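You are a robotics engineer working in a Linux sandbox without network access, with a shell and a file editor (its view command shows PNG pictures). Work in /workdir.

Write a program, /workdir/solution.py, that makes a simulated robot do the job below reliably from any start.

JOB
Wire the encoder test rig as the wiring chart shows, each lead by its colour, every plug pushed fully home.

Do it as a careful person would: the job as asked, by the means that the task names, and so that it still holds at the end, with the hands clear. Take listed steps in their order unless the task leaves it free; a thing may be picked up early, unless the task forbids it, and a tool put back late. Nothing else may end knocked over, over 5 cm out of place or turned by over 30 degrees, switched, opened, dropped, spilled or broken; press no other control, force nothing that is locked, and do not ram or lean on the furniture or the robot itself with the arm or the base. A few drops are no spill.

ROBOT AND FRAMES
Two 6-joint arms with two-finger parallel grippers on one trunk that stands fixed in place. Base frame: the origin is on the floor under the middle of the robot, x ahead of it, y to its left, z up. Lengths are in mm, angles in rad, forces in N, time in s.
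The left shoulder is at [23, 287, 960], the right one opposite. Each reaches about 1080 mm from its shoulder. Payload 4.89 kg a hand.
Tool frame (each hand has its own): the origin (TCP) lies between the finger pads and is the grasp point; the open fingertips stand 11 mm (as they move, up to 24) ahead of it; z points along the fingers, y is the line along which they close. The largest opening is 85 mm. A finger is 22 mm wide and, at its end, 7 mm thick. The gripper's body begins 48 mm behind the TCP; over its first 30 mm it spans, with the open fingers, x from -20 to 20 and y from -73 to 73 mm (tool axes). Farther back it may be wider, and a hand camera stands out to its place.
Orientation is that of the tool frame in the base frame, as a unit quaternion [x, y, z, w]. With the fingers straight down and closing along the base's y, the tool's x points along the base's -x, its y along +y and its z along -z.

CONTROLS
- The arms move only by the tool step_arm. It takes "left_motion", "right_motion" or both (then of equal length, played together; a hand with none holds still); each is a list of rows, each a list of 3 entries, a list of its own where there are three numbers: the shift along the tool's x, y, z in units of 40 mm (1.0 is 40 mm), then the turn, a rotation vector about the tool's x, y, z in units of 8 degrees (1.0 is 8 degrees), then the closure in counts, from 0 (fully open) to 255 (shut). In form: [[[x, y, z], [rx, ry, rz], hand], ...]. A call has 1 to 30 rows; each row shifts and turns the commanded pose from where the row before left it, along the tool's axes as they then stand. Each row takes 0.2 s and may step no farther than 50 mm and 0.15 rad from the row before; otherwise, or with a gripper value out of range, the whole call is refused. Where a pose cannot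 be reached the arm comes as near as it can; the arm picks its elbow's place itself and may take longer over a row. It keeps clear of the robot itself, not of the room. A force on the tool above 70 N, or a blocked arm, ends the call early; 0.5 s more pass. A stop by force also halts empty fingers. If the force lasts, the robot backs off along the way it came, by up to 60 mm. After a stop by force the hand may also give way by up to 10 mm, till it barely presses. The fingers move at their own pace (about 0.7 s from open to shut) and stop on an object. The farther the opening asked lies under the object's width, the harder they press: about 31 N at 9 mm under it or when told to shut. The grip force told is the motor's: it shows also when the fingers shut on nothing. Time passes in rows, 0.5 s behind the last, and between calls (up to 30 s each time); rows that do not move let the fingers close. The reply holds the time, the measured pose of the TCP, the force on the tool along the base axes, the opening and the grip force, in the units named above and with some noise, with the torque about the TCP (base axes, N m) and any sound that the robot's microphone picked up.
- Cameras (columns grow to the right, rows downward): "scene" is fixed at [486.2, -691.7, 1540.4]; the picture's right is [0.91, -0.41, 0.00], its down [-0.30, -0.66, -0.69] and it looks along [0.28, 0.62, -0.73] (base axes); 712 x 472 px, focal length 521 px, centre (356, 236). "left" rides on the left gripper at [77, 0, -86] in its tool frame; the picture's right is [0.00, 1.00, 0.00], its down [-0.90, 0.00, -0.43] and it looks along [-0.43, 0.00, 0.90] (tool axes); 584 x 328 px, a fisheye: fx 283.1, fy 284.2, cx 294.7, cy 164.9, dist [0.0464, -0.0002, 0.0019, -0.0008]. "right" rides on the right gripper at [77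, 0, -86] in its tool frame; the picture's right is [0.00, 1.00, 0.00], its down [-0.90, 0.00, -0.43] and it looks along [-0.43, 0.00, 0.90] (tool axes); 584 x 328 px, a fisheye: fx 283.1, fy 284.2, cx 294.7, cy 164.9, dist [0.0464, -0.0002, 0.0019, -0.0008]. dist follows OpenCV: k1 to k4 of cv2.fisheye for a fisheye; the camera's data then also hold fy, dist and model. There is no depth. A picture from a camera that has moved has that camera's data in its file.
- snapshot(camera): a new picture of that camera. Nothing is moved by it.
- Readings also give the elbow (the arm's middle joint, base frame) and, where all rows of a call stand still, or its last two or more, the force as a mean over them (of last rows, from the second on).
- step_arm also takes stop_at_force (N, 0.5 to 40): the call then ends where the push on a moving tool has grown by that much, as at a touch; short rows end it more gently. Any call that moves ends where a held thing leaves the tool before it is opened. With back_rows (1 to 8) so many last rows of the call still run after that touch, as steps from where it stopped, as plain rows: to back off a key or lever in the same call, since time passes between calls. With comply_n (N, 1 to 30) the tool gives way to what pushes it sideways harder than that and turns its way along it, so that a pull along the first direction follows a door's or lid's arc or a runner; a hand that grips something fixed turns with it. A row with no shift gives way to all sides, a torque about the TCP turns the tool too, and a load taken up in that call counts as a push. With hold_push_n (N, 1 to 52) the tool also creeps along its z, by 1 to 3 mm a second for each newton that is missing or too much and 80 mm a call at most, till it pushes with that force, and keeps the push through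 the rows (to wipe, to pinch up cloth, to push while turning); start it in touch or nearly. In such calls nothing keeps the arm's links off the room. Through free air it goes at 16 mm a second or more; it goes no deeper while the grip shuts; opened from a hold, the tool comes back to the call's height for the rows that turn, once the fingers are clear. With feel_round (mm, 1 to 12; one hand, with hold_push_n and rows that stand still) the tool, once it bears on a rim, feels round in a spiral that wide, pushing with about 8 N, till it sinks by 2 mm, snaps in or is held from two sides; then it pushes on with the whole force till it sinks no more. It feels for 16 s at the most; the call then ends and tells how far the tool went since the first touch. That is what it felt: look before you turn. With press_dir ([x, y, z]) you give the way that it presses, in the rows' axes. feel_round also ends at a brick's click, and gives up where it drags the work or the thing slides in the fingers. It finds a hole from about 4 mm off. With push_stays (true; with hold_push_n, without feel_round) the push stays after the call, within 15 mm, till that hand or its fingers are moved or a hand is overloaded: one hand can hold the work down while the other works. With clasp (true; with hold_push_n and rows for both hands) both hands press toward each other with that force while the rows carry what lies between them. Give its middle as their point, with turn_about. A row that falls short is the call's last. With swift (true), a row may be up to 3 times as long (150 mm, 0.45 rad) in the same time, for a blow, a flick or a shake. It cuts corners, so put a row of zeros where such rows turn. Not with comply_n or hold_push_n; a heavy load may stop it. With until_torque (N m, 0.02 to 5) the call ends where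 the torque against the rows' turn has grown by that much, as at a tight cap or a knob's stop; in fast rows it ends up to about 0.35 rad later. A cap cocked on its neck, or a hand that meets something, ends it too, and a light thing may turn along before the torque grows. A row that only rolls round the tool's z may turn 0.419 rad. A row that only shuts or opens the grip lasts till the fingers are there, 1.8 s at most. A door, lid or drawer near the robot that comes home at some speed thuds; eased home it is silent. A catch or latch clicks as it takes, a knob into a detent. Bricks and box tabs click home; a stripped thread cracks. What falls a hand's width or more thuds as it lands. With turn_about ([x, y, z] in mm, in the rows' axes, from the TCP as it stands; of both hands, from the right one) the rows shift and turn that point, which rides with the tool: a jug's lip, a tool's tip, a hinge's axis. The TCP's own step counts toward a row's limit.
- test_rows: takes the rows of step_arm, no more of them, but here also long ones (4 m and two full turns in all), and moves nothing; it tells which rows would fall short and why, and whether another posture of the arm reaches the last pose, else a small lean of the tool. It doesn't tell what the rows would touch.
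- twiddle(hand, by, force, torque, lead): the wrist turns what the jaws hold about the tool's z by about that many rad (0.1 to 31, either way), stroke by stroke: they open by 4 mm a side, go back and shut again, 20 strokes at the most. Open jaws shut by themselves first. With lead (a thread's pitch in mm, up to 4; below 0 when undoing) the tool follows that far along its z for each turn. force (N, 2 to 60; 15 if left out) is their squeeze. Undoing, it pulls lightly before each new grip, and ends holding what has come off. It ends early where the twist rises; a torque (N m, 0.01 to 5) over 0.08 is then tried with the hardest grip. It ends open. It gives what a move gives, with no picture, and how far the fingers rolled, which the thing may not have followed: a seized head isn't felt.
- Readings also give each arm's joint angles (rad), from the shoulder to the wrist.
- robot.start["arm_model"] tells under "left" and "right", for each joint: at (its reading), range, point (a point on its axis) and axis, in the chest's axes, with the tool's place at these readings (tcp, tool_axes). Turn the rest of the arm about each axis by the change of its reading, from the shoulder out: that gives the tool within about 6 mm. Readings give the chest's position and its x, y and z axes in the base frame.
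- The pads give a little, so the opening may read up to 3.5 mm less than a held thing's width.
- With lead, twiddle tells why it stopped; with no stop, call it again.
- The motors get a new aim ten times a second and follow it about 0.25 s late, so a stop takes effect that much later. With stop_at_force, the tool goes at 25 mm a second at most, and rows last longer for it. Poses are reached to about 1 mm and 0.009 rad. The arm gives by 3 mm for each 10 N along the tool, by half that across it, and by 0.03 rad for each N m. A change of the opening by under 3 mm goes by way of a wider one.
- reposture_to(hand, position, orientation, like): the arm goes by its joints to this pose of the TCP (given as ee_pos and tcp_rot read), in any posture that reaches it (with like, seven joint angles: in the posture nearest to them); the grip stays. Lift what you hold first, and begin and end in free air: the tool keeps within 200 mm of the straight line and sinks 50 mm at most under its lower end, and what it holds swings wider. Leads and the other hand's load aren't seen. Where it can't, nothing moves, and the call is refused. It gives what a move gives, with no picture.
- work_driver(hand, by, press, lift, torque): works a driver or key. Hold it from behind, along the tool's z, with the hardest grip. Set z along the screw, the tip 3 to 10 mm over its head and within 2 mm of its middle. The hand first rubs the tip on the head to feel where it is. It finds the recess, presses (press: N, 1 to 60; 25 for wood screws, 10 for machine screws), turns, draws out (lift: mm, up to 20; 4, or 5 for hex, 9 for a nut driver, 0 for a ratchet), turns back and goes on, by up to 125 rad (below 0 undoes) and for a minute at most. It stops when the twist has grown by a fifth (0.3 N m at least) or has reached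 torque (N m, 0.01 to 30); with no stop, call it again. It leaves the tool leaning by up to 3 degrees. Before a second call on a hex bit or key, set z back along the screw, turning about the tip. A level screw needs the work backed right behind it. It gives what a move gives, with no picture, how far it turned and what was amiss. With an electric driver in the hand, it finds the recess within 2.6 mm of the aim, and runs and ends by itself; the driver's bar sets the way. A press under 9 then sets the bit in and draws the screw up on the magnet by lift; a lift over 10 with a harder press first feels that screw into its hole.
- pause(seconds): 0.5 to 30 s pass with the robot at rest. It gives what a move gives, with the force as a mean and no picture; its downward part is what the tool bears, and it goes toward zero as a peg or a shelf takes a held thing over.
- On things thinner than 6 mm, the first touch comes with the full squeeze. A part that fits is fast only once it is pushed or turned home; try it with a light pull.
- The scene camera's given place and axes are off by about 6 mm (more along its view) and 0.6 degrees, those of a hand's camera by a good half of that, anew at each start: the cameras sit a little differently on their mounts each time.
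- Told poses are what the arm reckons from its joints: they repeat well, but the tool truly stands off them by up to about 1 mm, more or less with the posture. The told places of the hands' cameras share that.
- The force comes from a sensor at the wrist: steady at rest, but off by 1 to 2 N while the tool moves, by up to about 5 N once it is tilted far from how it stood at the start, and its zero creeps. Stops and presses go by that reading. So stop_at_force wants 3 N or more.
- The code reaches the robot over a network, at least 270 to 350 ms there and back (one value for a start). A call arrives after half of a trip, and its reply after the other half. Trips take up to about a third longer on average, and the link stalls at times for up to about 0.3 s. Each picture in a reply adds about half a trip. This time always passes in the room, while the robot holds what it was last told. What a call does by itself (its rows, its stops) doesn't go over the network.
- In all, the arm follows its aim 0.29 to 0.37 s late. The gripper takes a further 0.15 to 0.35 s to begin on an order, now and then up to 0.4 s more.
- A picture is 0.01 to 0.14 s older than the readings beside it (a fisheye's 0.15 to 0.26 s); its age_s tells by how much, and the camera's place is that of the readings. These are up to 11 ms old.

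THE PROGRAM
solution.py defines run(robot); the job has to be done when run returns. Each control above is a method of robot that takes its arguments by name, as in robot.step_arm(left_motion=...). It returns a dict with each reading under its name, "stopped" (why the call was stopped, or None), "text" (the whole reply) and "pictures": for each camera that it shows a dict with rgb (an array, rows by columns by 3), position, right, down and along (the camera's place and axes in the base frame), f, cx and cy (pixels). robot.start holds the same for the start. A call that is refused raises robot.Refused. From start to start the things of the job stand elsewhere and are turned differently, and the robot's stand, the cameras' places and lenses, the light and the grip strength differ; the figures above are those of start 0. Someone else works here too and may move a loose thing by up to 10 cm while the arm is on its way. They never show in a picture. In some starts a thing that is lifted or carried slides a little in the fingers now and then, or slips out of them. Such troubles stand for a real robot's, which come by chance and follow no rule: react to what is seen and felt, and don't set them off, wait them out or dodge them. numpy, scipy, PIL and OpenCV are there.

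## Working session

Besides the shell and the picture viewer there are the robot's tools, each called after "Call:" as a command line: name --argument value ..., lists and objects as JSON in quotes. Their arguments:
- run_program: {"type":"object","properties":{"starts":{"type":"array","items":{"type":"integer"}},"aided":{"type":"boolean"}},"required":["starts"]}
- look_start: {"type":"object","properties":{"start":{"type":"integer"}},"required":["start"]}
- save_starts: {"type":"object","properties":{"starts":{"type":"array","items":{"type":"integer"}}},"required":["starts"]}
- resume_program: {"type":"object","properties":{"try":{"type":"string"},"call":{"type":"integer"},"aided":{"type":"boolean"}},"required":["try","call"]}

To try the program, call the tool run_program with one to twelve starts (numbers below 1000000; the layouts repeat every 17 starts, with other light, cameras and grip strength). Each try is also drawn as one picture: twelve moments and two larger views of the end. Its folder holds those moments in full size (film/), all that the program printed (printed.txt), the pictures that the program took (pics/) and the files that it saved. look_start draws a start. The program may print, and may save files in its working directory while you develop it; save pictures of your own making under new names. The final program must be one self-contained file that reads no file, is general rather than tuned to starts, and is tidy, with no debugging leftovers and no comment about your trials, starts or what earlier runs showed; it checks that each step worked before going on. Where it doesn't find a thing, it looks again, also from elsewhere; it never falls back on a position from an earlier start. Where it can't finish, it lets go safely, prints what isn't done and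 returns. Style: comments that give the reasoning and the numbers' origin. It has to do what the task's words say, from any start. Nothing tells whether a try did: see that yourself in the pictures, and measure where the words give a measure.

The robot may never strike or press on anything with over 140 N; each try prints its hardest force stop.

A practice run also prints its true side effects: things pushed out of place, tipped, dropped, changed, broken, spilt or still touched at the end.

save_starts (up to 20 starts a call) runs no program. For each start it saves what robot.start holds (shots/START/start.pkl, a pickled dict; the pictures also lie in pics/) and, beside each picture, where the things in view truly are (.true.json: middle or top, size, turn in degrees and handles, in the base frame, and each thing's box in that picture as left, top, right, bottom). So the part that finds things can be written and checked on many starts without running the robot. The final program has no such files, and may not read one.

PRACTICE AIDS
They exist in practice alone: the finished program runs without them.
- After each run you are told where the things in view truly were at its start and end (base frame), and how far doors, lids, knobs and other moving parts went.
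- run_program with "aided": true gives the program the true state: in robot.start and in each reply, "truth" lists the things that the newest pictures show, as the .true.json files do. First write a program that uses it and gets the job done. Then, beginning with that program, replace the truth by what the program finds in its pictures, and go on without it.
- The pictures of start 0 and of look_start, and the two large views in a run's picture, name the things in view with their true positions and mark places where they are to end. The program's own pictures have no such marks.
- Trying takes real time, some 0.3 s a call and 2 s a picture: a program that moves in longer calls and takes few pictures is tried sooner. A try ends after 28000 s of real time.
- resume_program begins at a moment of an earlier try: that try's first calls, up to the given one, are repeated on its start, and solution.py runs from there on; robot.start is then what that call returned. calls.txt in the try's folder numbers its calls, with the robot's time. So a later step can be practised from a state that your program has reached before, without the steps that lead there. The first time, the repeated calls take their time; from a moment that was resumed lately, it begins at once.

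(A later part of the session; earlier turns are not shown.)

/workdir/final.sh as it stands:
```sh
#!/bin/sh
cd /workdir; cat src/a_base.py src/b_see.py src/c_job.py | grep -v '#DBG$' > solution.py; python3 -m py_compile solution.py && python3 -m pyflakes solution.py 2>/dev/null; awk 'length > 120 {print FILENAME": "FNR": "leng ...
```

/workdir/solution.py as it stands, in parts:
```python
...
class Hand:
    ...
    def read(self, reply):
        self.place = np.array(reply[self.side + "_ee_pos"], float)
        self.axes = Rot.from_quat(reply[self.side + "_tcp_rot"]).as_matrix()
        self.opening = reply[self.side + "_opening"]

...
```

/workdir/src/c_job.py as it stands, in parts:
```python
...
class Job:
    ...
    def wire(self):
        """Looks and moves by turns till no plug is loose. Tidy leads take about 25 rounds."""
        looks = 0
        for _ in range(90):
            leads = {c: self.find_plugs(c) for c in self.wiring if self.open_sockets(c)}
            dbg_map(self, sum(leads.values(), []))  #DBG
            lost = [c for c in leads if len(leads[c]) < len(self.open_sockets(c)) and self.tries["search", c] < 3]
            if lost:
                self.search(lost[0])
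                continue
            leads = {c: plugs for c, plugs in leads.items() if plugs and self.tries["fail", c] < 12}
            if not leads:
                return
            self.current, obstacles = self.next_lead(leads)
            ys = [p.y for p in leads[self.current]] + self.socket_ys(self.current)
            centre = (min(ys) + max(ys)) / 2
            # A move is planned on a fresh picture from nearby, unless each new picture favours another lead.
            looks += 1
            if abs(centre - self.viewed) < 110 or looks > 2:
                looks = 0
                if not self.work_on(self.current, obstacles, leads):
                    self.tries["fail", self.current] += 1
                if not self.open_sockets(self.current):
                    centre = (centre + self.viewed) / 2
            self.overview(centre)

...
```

```bash
cd /workdir && python3 - <<'EOF'
p='src/c_job.py'; s=open(p).read()
a='''        """Looks and moves by turns till no plug is loose. Tidy leads take about 25 rounds."""
        looks = 0
        for _ in range(90):
'''
b='''        """Looks and moves by turns till no plug is loose."""
        looks = 0
        for _ in range(90):  # two rounds a plug, and nearly three times as many again for tangles and retries
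'''
assert s.count(a)==1; open(p,'w').write(s.replace(a,b))
EOF
./final.sh; md5sum solution.py; cp solution.py old/solution_final.py
```

```text
1267 solution.py
940e02e5577b23f3d4463ddb003d10a9  solution.py
```

Call:
run_program --starts '[10200,10201,10202,10203,10204,10205,10206,10207,10208,10209,10210,10211]'

```text
start 10200: the program ran to its end; ended at 855 s after 397 calls; force stops 0; side effects: none; picture: runs/021_start10200/film.png
truly, at the start (base frame, mm): yellow test lead middle [660.0, 254.0, 742.0]; yellow test plug middle [767.0, 256.0, 746.0], turned -112.0 degrees; yellow test plug middle [736.0, 178.0, 746.0], turned -112.0 degrees; red test lead middle [684.0, 86.0, 742.0]; red test plug middle [781.0, 131.0, 746.0], turned -85.0 degrees; red test plug middle [784.0, 48.0, 746.0], turned -91.0 degrees; green test lead middle [686.0, 75.0, 744.0]; green test plug middle [791.0, 91.0, 746.0], turned -102.0 degrees; green test plug middle [776.0, 19.0, 746.0], turned -102.0 degrees; black test lead middle [663.0, -69.0, 742.0]; black test plug middle [766.0, -37.0, 746.0], turned -96.0 degrees; black test plug middle [757.0, -121.0, 746.0], turned -96.0 degrees; white test lead middle [690.0, -190.0, 742.0]; white test plug middle [797.0, -192.0, 746.0], turned -114.0 degrees; white test plug middle [763.0, -269.0, 746.0], turned -114.0 degrees; blue test lead middle [638.0, -371.0, 742.0]
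truly, at the end (base frame, mm): yellow test lead middle [791.0, 107.0, 757.0]; yellow test plug middle [878.0, 205.0, 772.0], turned -91.0 degrees; yellow test plug middle [878.0, 11.0, 772.0], turned -90.0 degrees; red test lead middle [783.0, 199.0, 756.0]; red test plug middle [878.0, 255.0, 772.0], turned -91.0 degrees; red test plug middle [878.0, 141.0, 772.0], turned -91.0 degrees; green test lead middle [787.0, -144.0, 756.0]; green test plug middle [878.0, -61.0, 772.0], turned -89.0 degrees; green test plug middle [878.0, -227.0, 772.0], turned -91.0 degrees; black test lead middle [781.0, 21.0, 756.0]; black test plug middle [878.0, 68.0, 772.0], turned -89.0 degrees; black test plug middle [878.0, -25.0, 772.0], turned -89.0 degrees; white test lead middle [788.0, -217.0, 755.0]; white test plug middle [878.0, -133.0, 772.0], turned -89.0 degrees; white test plug middle [879.0, -300.0, 772.0], turned -89.0 degrees; blue test lead middle [787.0, -180.0, 757.0]
All twelve plugs are home.

start 10201: the program ran to its end; ended at 983 s after 447 calls; force stops 0; side effects: none; picture: runs/021_start10201/film.png
truly, at the start (base frame, mm): yellow test lead middle [593.0, 395.0, 742.0]; yellow test plug middle [689.0, 441.0, 746.0], turned -88.0 degrees; yellow test plug middle [693.0, 357.0, 746.0], turned -88.0 degrees; red test lead middle [491.0, 287.0, 742.0]; red test plug middle [595.0, 311.0, 746.0], turned -100.0 degrees; red test plug middle [580.0, 229.0, 746.0], turned -100.0 degrees; green test lead middle [537.0, 175.0, 742.0]; green test plug middle [644.0, 178.0, 746.0], turned -111.0 degrees; green test plug middle [614.0, 100.0, 746.0], turned -111.0 degrees; black test lead middle [579.0, -103.0, 742.0]; black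 test plug middle [674.0, -53.0, 746.0], turned -85.0 degrees; black test plug middle [681.0, -136.0, 746.0], turned -85.0 degrees; white test lead middle [508.0, -17.0, 743.0]; white test plug middle [614.0, -3.0, 746.0], turned -105.0 degrees; white test plug middle [592.0, -84.0, 747.0], turned -106.0 degrees; blue test lead middle [464.0, -203.0, 742.0]
truly, at the end (base frame, mm): yellow test lead middle [641.0, 208.0, 759.0]; yellow test plug middle [728.0, 304.0, 772.0], turned -90.0 degrees; yellow test plug middle [728.0, 111.0, 772.0], turned -89.0 degrees; red test lead middle [633.0, 298.0, 756.0]; red test plug middle [728.0, 354.0, 772.0], turned -90.0 degrees; red test plug middle [728.0, 240.0, 772.0], turned -90.0 degrees; green test lead middle [637.0, -44.0, 757.0]; green test plug middle [728.0, 39.0, 772.0], turned -91.0 degrees; green test plug middle [728.0, -128.0, 772.0], turned -90.0 degrees; black test lead middle [632.0, 120.0, 756.0]; black test plug middle [728.0, 168.0, 772.0], turned -90.0 degrees; black test plug middle [728.0, 75.0, 772.0], turned -90.0 degrees; white test lead middle [638.0, -117.0, 756.0]; white test plug middle [728.0, -33.0, 772.0], turned -90.0 degrees; white test plug middle [728.0, -200.0, 772.0], turned -91.0 degrees; blue test lead middle [637.0, -81.0, 756.0]
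All twelve plugs are home.

start 10202: the program ran to its end; ended at 890 s after 428 calls; force stops 0; side effects: none; picture: runs/021_start10202/film.png
truly, at the start (base frame, mm): yellow test lead middle [589.0, 245.0, 742.0]; yellow test plug middle [662.0, 324.0, 746.0], turned -66.0 degrees; yellow test plug middle [696.0, 247.0, 746.0], turned -66.0 degrees; red test lead middle [628.0, 54.0, 742.0]; red test plug middle [706.0, 117.0, 746.0], turned -82.0 degrees; red test plug middle [740.0, 36.0, 746.0], turned -77.0 degrees; green test lead middle [615.0, 42.0, 743.0]; green test plug middle [715.0, 83.0, 746.0], turned -86.0 degrees; green test plug middle [713.0, -1.0, 746.0], turned -90.0 degrees; black test lead middle [632.0, -52.0, 742.0]; black test plug middle [739.0, -47.0, 746.0], turned -110.0 degrees; black test plug middle [710.0, -126.0, 746.0], turned -110.0 degrees; white test lead middle [616.0, -269.0, 742.0]; white test plug middle [691.0, -192.0, 746.0], turned -67.0 degrees; white test plug middle [724.0, -269.0, 746.0], turned -67.0 degrees; blue test lead middle [570.0, -318.0, 744.0]
truly, at the end (base frame, mm): yellow test lead middle [690.0, 109.0, 760.0]; yellow test plug middle [778.0, 204.0, 772.0], turned -90.0 degrees; yellow test plug middle [778.0, 11.0, 772.0], turned -90.0 degrees; red test lead middle [683.0, 198.0, 755.0]; red test plug middle [778.0, 255.0, 772.0], turned -91.0 degrees; red test plug middle [778.0, 140.0, 772.0], turned -90.0 degrees; green test lead middle [687.0, -146.0, 758.0]; green test plug middle [778.0, -61.0, 772.0], turned -89.0 degrees; green test plug middle [778.0, -228.0, 772.0], turned -89.0 degrees; black test lead middle [682.0, 23.0, 755.0]; black test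 plug middle [778.0, 69.0, 772.0], turned -91.0 degrees; black test plug middle [778.0, -25.0, 772.0], turned -89.0 degrees; white test lead middle [688.0, -217.0, 755.0]; white test plug middle [778.0, -133.0, 772.0], turned -89.0 degrees; white test plug middle [779.0, -300.0, 772.0], turned -90.0 degrees; blue test lead middle [687.0, -181.0, 757.0]
All twelve plugs are home.

start 10203: the program ran to its end; ended at 926 s after 425 calls; force stops 0; side effects: none; picture: runs/021_start10203/film.png
truly, at the start (base frame, mm): yellow test lead middle [742.0, 212.0, 742.0]; yellow test plug middle [840.0, 256.0, 746.0], turned -89.0 degrees; yellow test plug middle [841.0, 172.0, 746.0], turned -89.0 degrees; red test lead middle [646.0, 96.0, 742.0]; red test plug middle [754.0, 97.0, 746.0], turned -112.0 degrees; red test plug middle [722.0, 20.0, 746.0], turned -112.0 degrees; green test lead middle [713.0, -192.0, 745.0]; green test plug middle [789.0, -115.0, 746.0], turned -68.0 degrees; green test plug middle [820.0, -193.0, 746.0], turned -69.0 degrees; black test lead middle [717.0, -190.0, 743.0]; black test plug middle [819.0, -154.0, 746.0], turned -90.0 degrees; black test plug middle [813.0, -237.0, 746.0], turned -93.0 degrees; white test lead middle [675.0, -305.0, 742.0]; white test plug middle [780.0, -283.0, 746.0], turned -101.0 degrees; white test plug middle [764.0, -365.0, 746.0], turned -101.0 degrees; blue test lead middle [765.0, -543.0, 742.0]
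truly, at the end (base frame, mm): yellow test lead middle [790.0, 9.0, 759.0]; yellow test plug middle [878.0, 105.0, 772.0], turned -91.0 degrees; yellow test plug middle [878.0, -88.0, 772.0], turned -91.0 degrees; red test lead middle [783.0, 99.0, 756.0]; red test plug middle [878.0, 155.0, 772.0], turned -91.0 degrees; red test plug middle [878.0, 41.0, 772.0], turned -91.0 degrees; green test lead middle [788.0, -245.0, 755.0]; green test plug middle [878.0, -161.0, 772.0], turned -90.0 degrees; green test plug middle [878.0, -327.0, 772.0], turned -91.0 degrees; black test lead middle [782.0, -76.0, 755.0]; black test plug middle [878.0, -31.0, 772.0], turned -91.0 degrees; black test plug middle [878.0, -125.0, 772.0], turned -89.0 degrees; white test lead middle [788.0, -316.0, 756.0]; white test plug middle [878.0, -232.0, 772.0], turned -91.0 degrees; white test plug middle [879.0, -399.0, 772.0], turned -91.0 degrees; blue test lead middle [787.0, -280.0, 757.0]
All twelve plugs are home.

start 10204: the program ran to its end; ended at 1002 s after 458 calls; force stops 0; side effects: none; picture: runs/021_start10204/film.png
truly, at the start (base frame, mm): yellow test lead middle [707.0, 249.0, 742.0]; yellow test plug middle [783.0, 324.0, 746.0], turned -68.0 degrees; yellow test plug middle [814.0, 246.0, 746.0], turned -68.0 degrees; red test lead middle [598.0, 135.0, 742.0]; red test plug middle [705.0, 129.0, 746.0], turned -117.0 degrees; red test plug middle [667.0, 54.0, 746.0], turned -117.0 degrees; green test lead middle [646.0, 16.0, 744.0]; green test plug middle [738.0, 49.0, 746.0], turned -86.0 degrees; green test plug middle [744.0, -35.0, 746.0], turned -86.0 degrees; black test lead middle [659.0, -99.0, 742.0]; black test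 plug middle [764.0, -119.0, 746.0], turned -124.0 degrees; black test plug middle [717.0, -189.0, 746.0], turned -124.0 degrees; white test lead middle [698.0, -246.0, 742.0]; white test plug middle [798.0, -205.0, 746.0], turned -90.0 degrees; white test plug middle [797.0, -289.0, 746.0], turned -90.0 degrees; blue test lead middle [766.0, -473.0, 742.0]
truly, at the end (base frame, mm): yellow test lead middle [741.0, 58.0, 757.0]; yellow test plug middle [828.0, 154.0, 772.0], turned -90.0 degrees; yellow test plug middle [828.0, -39.0, 772.0], turned -90.0 degrees; red test lead middle [733.0, 146.0, 756.0]; red test plug middle [828.0, 204.0, 772.0], turned -91.0 degrees; red test plug middle [828.0, 90.0, 772.0], turned -89.0 degrees; green test lead middle [740.0, -185.0, 757.0]; green test plug middle [828.0, -111.0, 772.0], turned -90.0 degrees; green test plug middle [828.0, -278.0, 772.0], turned -91.0 degrees; black test lead middle [732.0, -29.0, 755.0]; black test plug middle [828.0, 18.0, 772.0], turned -91.0 degrees; black test plug middle [828.0, -75.0, 772.0], turned -91.0 degrees; white test lead middle [738.0, -266.0, 755.0]; white test plug middle [828.0, -183.0, 772.0], turned -91.0 degrees; white test plug middle [828.0, -350.0, 772.0], turned -90.0 degrees; blue test lead middle [737.0, -234.0, 757.0]
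All twelve plugs are home.

start 10205: the program ran to its end; ended at 904 s after 415 calls; force stops 0; side effects: none; picture: runs/021_start10205/film.png
truly, at the start (base frame, mm): yellow test lead middle [725.0, 236.0, 742.0]; yellow test plug middle [831.0, 253.0, 746.0], turned -104.0 degrees; yellow test plug middle [811.0, 172.0, 746.0], turned -104.0 degrees; red test lead middle [730.0, 84.0, 743.0]; red test plug middle [825.0, 133.0, 746.0], turned -84.0 degrees; red test plug middle [833.0, 54.0, 746.0], turned -89.0 degrees; green test lead middle [722.0, 14.0, 744.0]; green test plug middle [823.0, -13.0, 746.0], turned -126.0 degrees; green test plug middle [783.0, -73.0, 746.0], turned -126.0 degrees; black test lead middle [704.0, -119.0, 742.0]; black test plug middle [807.0, -146.0, 746.0], turned -127.0 degrees; black test plug middle [756.0, -213.0, 746.0], turned -127.0 degrees; white test lead middle [738.0, -286.0, 742.0]; white test plug middle [827.0, -226.0, 746.0], turned -79.0 degrees; white test plug middle [843.0, -308.0, 746.0], turned -79.0 degrees; blue test lead middle [755.0, -495.0, 742.0]
truly, at the end (base frame, mm): yellow test lead middle [790.0, 9.0, 759.0]; yellow test plug middle [878.0, 104.0, 772.0], turned -90.0 degrees; yellow test plug middle [878.0, -89.0, 772.0], turned -91.0 degrees; red test lead middle [783.0, 98.0, 756.0]; red test plug middle [878.0, 154.0, 772.0], turned -91.0 degrees; red test plug middle [878.0, 40.0, 772.0], turned -91.0 degrees; green test lead middle [787.0, -244.0, 757.0]; green test plug middle [878.0, -161.0, 772.0], turned -90.0 degrees; green test plug middle [878.0, -328.0, 772.0], turned -91.0 degrees; black test lead middle [781.0, -78.0, 756.0]; black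 test plug middle [878.0, -32.0, 772.0], turned -90.0 degrees; black test plug middle [878.0, -125.0, 772.0], turned -91.0 degrees; white test lead middle [788.0, -316.0, 756.0]; white test plug middle [878.0, -233.0, 772.0], turned -90.0 degrees; white test plug middle [878.0, -400.0, 772.0], turned -91.0 degrees; blue test lead middle [787.0, -281.0, 756.0]
All twelve plugs are home.

start 10206: the program ran to its end; ended at 875 s after 406 calls; force stops 0; side effects: none; picture: runs/021_start10206/film.png
truly, at the start (base frame, mm): yellow test lead middle [705.0, 195.0, 742.0]; yellow test plug middle [798.0, 249.0, 746.0], turned -83.0 degrees; yellow test plug middle [808.0, 165.0, 746.0], turned -83.0 degrees; red test lead middle [643.0, 63.0, 744.0]; red test plug middle [732.0, 124.0, 746.0], turned -77.0 degrees; red test plug middle [746.0, 43.0, 746.0], turned -81.0 degrees; green test lead middle [714.0, 51.0, 742.0]; green test plug middle [821.0, 61.0, 746.0], turned -107.0 degrees; green test plug middle [796.0, -19.0, 746.0], turned -106.0 degrees; black test lead middle [708.0, -119.0, 742.0]; black test plug middle [799.0, -62.0, 746.0], turned -81.0 degrees; black test plug middle [812.0, -145.0, 746.0], turned -81.0 degrees; white test lead middle [736.0, -226.0, 742.0]; white test plug middle [837.0, -190.0, 746.0], turned -93.0 degrees; white test plug middle [832.0, -274.0, 746.0], turned -93.0 degrees; blue test lead middle [756.0, -423.0, 742.0]
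truly, at the end (base frame, mm): yellow test lead middle [791.0, 108.0, 757.0]; yellow test plug middle [878.0, 204.0, 772.0], turned -90.0 degrees; yellow test plug middle [878.0, 11.0, 772.0], turned -90.0 degrees; red test lead middle [783.0, 196.0, 756.0]; red test plug middle [878.0, 254.0, 772.0], turned -91.0 degrees; red test plug middle [878.0, 140.0, 772.0], turned -90.0 degrees; green test lead middle [787.0, -144.0, 756.0]; green test plug middle [878.0, -61.0, 772.0], turned -89.0 degrees; green test plug middle [878.0, -228.0, 772.0], turned -91.0 degrees; black test lead middle [782.0, 23.0, 756.0]; black test plug middle [878.0, 68.0, 772.0], turned -90.0 degrees; black test plug middle [878.0, -25.0, 772.0], turned -91.0 degrees; white test lead middle [787.0, -216.0, 755.0]; white test plug middle [878.0, -133.0, 772.0], turned -89.0 degrees; white test plug middle [878.0, -300.0, 772.0], turned -91.0 degrees; blue test lead middle [787.0, -179.0, 758.0]
All twelve plugs are home.

start 10207: the program ran to its end; ended at 966 s after 452 calls; force stops 0; side effects: none; picture: runs/021_start10207/film.png
truly, at the start (base frame, mm): yellow test lead middle [730.0, 355.0, 742.0]; yellow test plug middle [829.0, 398.0, 746.0], turned -89.0 degrees; yellow test plug middle [830.0, 314.0, 746.0], turned -89.0 degrees; red test lead middle [720.0, 175.0, 742.0]; red test plug middle [790.0, 256.0, 746.0], turned -64.0 degrees; red test plug middle [827.0, 180.0, 746.0], turned -64.0 degrees; green test lead middle [726.0, 56.0, 743.0]; green test plug middle [813.0, 118.0, 746.0], turned -77.0 degrees; green test plug middle [831.0, 36.0, 746.0], turned -78.0 degrees; black test lead middle [740.0, 20.0, 742.0]; black test plug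 middle [830.0, 78.0, 746.0], turned -80.0 degrees; black test plug middle [845.0, -5.0, 746.0], turned -80.0 degrees; white test lead middle [722.0, -197.0, 742.0]; white test plug middle [819.0, -152.0, 746.0], turned -88.0 degrees; white test plug middle [822.0, -236.0, 746.0], turned -88.0 degrees; blue test lead middle [760.0, -338.0, 742.0]
truly, at the end (base frame, mm): yellow test lead middle [791.0, 158.0, 759.0]; yellow test plug middle [878.0, 254.0, 772.0], turned -91.0 degrees; yellow test plug middle [878.0, 61.0, 772.0], turned -90.0 degrees; red test lead middle [783.0, 247.0, 755.0]; red test plug middle [878.0, 304.0, 772.0], turned -90.0 degrees; red test plug middle [878.0, 190.0, 772.0], turned -89.0 degrees; green test lead middle [788.0, -100.0, 757.0]; green test plug middle [878.0, -11.0, 772.0], turned -89.0 degrees; green test plug middle [878.0, -178.0, 772.0], turned -90.0 degrees; black test lead middle [782.0, 73.0, 755.0]; black test plug middle [878.0, 118.0, 772.0], turned -89.0 degrees; black test plug middle [878.0, 25.0, 772.0], turned -89.0 degrees; white test lead middle [788.0, -167.0, 755.0]; white test plug middle [878.0, -83.0, 772.0], turned -89.0 degrees; white test plug middle [878.0, -250.0, 772.0], turned -89.0 degrees; blue test lead middle [787.0, -131.0, 758.0]
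All twelve plugs are home.

start 10208: the program ran to its end; ended at 886 s after 418 calls; force stops 0; side effects: none; picture: runs/021_start10208/film.png
truly, at the start (base frame, mm): yellow test lead middle [661.0, 174.0, 742.0]; yellow test plug middle [762.0, 210.0, 746.0], turned -93.0 degrees; yellow test plug middle [757.0, 126.0, 746.0], turned -93.0 degrees; red test lead middle [597.0, 59.0, 743.0]; red test plug middle [701.0, 83.0, 746.0], turned -100.0 degrees; red test plug middle [687.0, 0.0, 747.0], turned -101.0 degrees; green test lead middle [681.0, 19.0, 742.0]; green test plug middle [787.0, 37.0, 746.0], turned -103.0 degrees; green test plug middle [768.0, -44.0, 746.0], turned -103.0 degrees; black test lead middle [685.0, -153.0, 742.0]; black test plug middle [777.0, -98.0, 746.0], turned -82.0 degrees; black test plug middle [789.0, -181.0, 746.0], turned -82.0 degrees; white test lead middle [663.0, -271.0, 742.0]; white test plug middle [768.0, -253.0, 746.0], turned -103.0 degrees; white test plug middle [749.0, -335.0, 746.0], turned -103.0 degrees; blue test lead middle [625.0, -397.0, 742.0]
truly, at the end (base frame, mm): yellow test lead middle [740.0, 58.0, 760.0]; yellow test plug middle [828.0, 154.0, 772.0], turned -91.0 degrees; yellow test plug middle [828.0, -39.0, 772.0], turned -90.0 degrees; red test lead middle [733.0, 148.0, 755.0]; red test plug middle [828.0, 205.0, 772.0], turned -91.0 degrees; red test plug middle [828.0, 91.0, 772.0], turned -91.0 degrees; green test lead middle [738.0, -194.0, 756.0]; green test plug middle [829.0, -111.0, 772.0], turned -90.0 degrees; green test plug middle [829.0, -278.0, 772.0], turned -89.0 degrees; black test lead middle [732.0, -26.0, 756.0]; black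 test plug middle [828.0, 19.0, 772.0], turned -91.0 degrees; black test plug middle [829.0, -75.0, 772.0], turned -90.0 degrees; white test lead middle [738.0, -266.0, 755.0]; white test plug middle [828.0, -183.0, 772.0], turned -90.0 degrees; white test plug middle [829.0, -350.0, 772.0], turned -89.0 degrees; blue test lead middle [737.0, -230.0, 758.0]
All twelve plugs are home.

start 10209: the program ran to its end; ended at 1012 s after 455 calls; force stops 0; side effects: none; picture: runs/021_start10209/film.png
truly, at the start (base frame, mm): yellow test lead middle [636.0, 387.0, 742.0]; yellow test plug middle [743.0, 378.0, 746.0], turned -118.0 degrees; yellow test plug middle [704.0, 304.0, 746.0], turned -118.0 degrees; red test lead middle [637.0, 227.0, 742.0]; red test plug middle [744.0, 226.0, 746.0], turned -114.0 degrees; red test plug middle [710.0, 150.0, 746.0], turned -114.0 degrees; green test lead middle [587.0, 65.0, 742.0]; green test plug middle [692.0, 86.0, 746.0], turned -102.0 degrees; green test plug middle [675.0, 4.0, 746.0], turned -102.0 degrees; black test lead middle [640.0, -210.0, 742.0]; black test plug middle [715.0, -143.0, 746.0], turned -74.0 degrees; black test plug middle [738.0, -224.0, 746.0], turned -74.0 degrees; white test lead middle [515.0, -113.0, 742.0]; white test plug middle [622.0, -113.0, 746.0], turned -113.0 degrees; white test plug middle [589.0, -190.0, 746.0], turned -113.0 degrees; blue test lead middle [561.0, -368.0, 742.0]
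truly, at the end (base frame, mm): yellow test lead middle [691.0, 109.0, 757.0]; yellow test plug middle [778.0, 204.0, 772.0], turned -90.0 degrees; yellow test plug middle [778.0, 12.0, 772.0], turned -91.0 degrees; red test lead middle [683.0, 198.0, 755.0]; red test plug middle [778.0, 255.0, 772.0], turned -91.0 degrees; red test plug middle [778.0, 141.0, 772.0], turned -91.0 degrees; green test lead middle [688.0, -145.0, 756.0]; green test plug middle [778.0, -61.0, 772.0], turned -89.0 degrees; green test plug middle [779.0, -228.0, 772.0], turned -89.0 degrees; black test lead middle [690.0, 21.0, 754.0]; black test plug middle [778.0, 68.0, 772.0], turned -91.0 degrees; black test plug middle [778.0, -24.0, 772.0], turned -91.0 degrees; white test lead middle [688.0, -216.0, 755.0]; white test plug middle [778.0, -133.0, 772.0], turned -91.0 degrees; white test plug middle [779.0, -299.0, 772.0], turned -91.0 degrees; blue test lead middle [687.0, -181.0, 758.0]
All twelve plugs are home.

start 10210: the program ran to its end; ended at 856 s after 406 calls; force stops 0; side effects: none; picture: runs/021_start10210/film.png
truly, at the start (base frame, mm): yellow test lead middle [629.0, 342.0, 742.0]; yellow test plug middle [714.0, 407.0, 746.0], turned -76.0 degrees; yellow test plug middle [735.0, 325.0, 746.0], turned -76.0 degrees; red test lead middle [626.0, 104.0, 742.0]; red test plug middle [712.0, 168.0, 746.0], turned -76.0 degrees; red test plug middle [732.0, 87.0, 746.0], turned -76.0 degrees; green test lead middle [643.0, -31.0, 742.0]; green test plug middle [728.0, 36.0, 746.0], turned -76.0 degrees; green test plug middle [749.0, -45.0, 746.0], turned -76.0 degrees; black test lead middle [677.0, -41.0, 744.0]; black test plug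 middle [782.0, -4.0, 746.0], turned -97.0 degrees; black test plug middle [769.0, -88.0, 746.0], turned -88.0 degrees; white test lead middle [674.0, -187.0, 742.0]; white test plug middle [773.0, -146.0, 746.0], turned -90.0 degrees; white test plug middle [772.0, -230.0, 746.0], turned -90.0 degrees; blue test lead middle [667.0, -391.0, 742.0]
truly, at the end (base frame, mm): yellow test lead middle [740.0, 158.0, 759.0]; yellow test plug middle [828.0, 254.0, 772.0], turned -89.0 degrees; yellow test plug middle [828.0, 61.0, 772.0], turned -91.0 degrees; red test lead middle [733.0, 248.0, 755.0]; red test plug middle [828.0, 304.0, 772.0], turned -91.0 degrees; red test plug middle [828.0, 190.0, 772.0], turned -91.0 degrees; green test lead middle [738.0, -96.0, 756.0]; green test plug middle [828.0, -11.0, 772.0], turned -90.0 degrees; green test plug middle [828.0, -178.0, 772.0], turned -90.0 degrees; black test lead middle [731.0, 72.0, 756.0]; black test plug middle [828.0, 118.0, 772.0], turned -91.0 degrees; black test plug middle [828.0, 25.0, 772.0], turned -91.0 degrees; white test lead middle [738.0, -166.0, 755.0]; white test plug middle [828.0, -83.0, 772.0], turned -90.0 degrees; white test plug middle [828.0, -250.0, 772.0], turned -89.0 degrees; blue test lead middle [737.0, -130.0, 757.0]
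All twelve plugs are home.

start 10211: the program ran to its end; ended at 1056 s after 482 calls; force stops 0; side effects: none; picture: runs/021_start10211/film.png
truly, at the start (base frame, mm): yellow test lead middle [531.0, 330.0, 742.0]; yellow test plug middle [636.0, 353.0, 746.0], turned -101.0 degrees; yellow test plug middle [620.0, 270.0, 746.0], turned -101.0 degrees; red test lead middle [518.0, 112.0, 744.0]; red test plug middle [569.0, 206.0, 746.0], turned -52.0 degrees; red test plug middle [621.0, 141.0, 746.0], turned -52.0 degrees; green test lead middle [561.0, 64.0, 742.0]; green test plug middle [665.0, 92.0, 746.0], turned -98.0 degrees; green test plug middle [653.0, 9.0, 746.0], turned -98.0 degrees; black test lead middle [570.0, -185.0, 742.0]; black test plug middle [667.0, -139.0, 746.0], turned -88.0 degrees; black test plug middle [670.0, -223.0, 746.0], turned -88.0 degrees; white test lead middle [493.0, -104.0, 743.0]; white test plug middle [601.0, -110.0, 746.0], turned -116.0 degrees; white test plug middle [563.0, -185.0, 746.0], turned -117.0 degrees; blue test lead middle [532.0, -312.0, 742.0]
truly, at the end (base frame, mm): yellow test lead middle [641.0, 108.0, 759.0]; yellow test plug middle [728.0, 204.0, 772.0], turned -90.0 degrees; yellow test plug middle [728.0, 11.0, 772.0], turned -89.0 degrees; red test lead middle [633.0, 198.0, 755.0]; red test plug middle [728.0, 255.0, 772.0], turned -91.0 degrees; red test plug middle [728.0, 141.0, 772.0], turned -91.0 degrees; green test lead middle [637.0, -145.0, 758.0]; green test plug middle [729.0, -61.0, 772.0], turned -90.0 degrees; green test plug middle [729.0, -228.0, 772.0], turned -90.0 degrees; black test lead middle [632.0, 21.0, 756.0]; black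 test plug middle [728.0, 68.0, 772.0], turned -89.0 degrees; black test plug middle [728.0, -25.0, 772.0], turned -90.0 degrees; white test lead middle [637.0, -217.0, 756.0]; white test plug middle [728.0, -133.0, 772.0], turned -89.0 degrees; white test plug middle [729.0, -299.0, 772.0], turned -91.0 degrees; blue test lead middle [637.0, -180.0, 756.0]
All twelve plugs are home.
```

```bash
cd /workdir && md5sum solution.py old/solution_final.py && wc -l solution.py && ls runs | tail -14 && grep -c "DBG" solution.py; ls runs/021_start10200
```

```text
940e02e5577b23f3d4463ddb003d10a9  solution.py
940e02e5577b23f3d4463ddb003d10a9  old/solution_final.py
1267 solution.py
020_start8584
020_start8601
021_start10200
021_start10201
021_start10202
021_start10203
021_start10204
021_start10205
021_start10206
021_start10207
021_start10208
021_start10209
021_start10210
021_start10211
0
calls.txt
film
film.png
pics
printed.txt
solution.py
```

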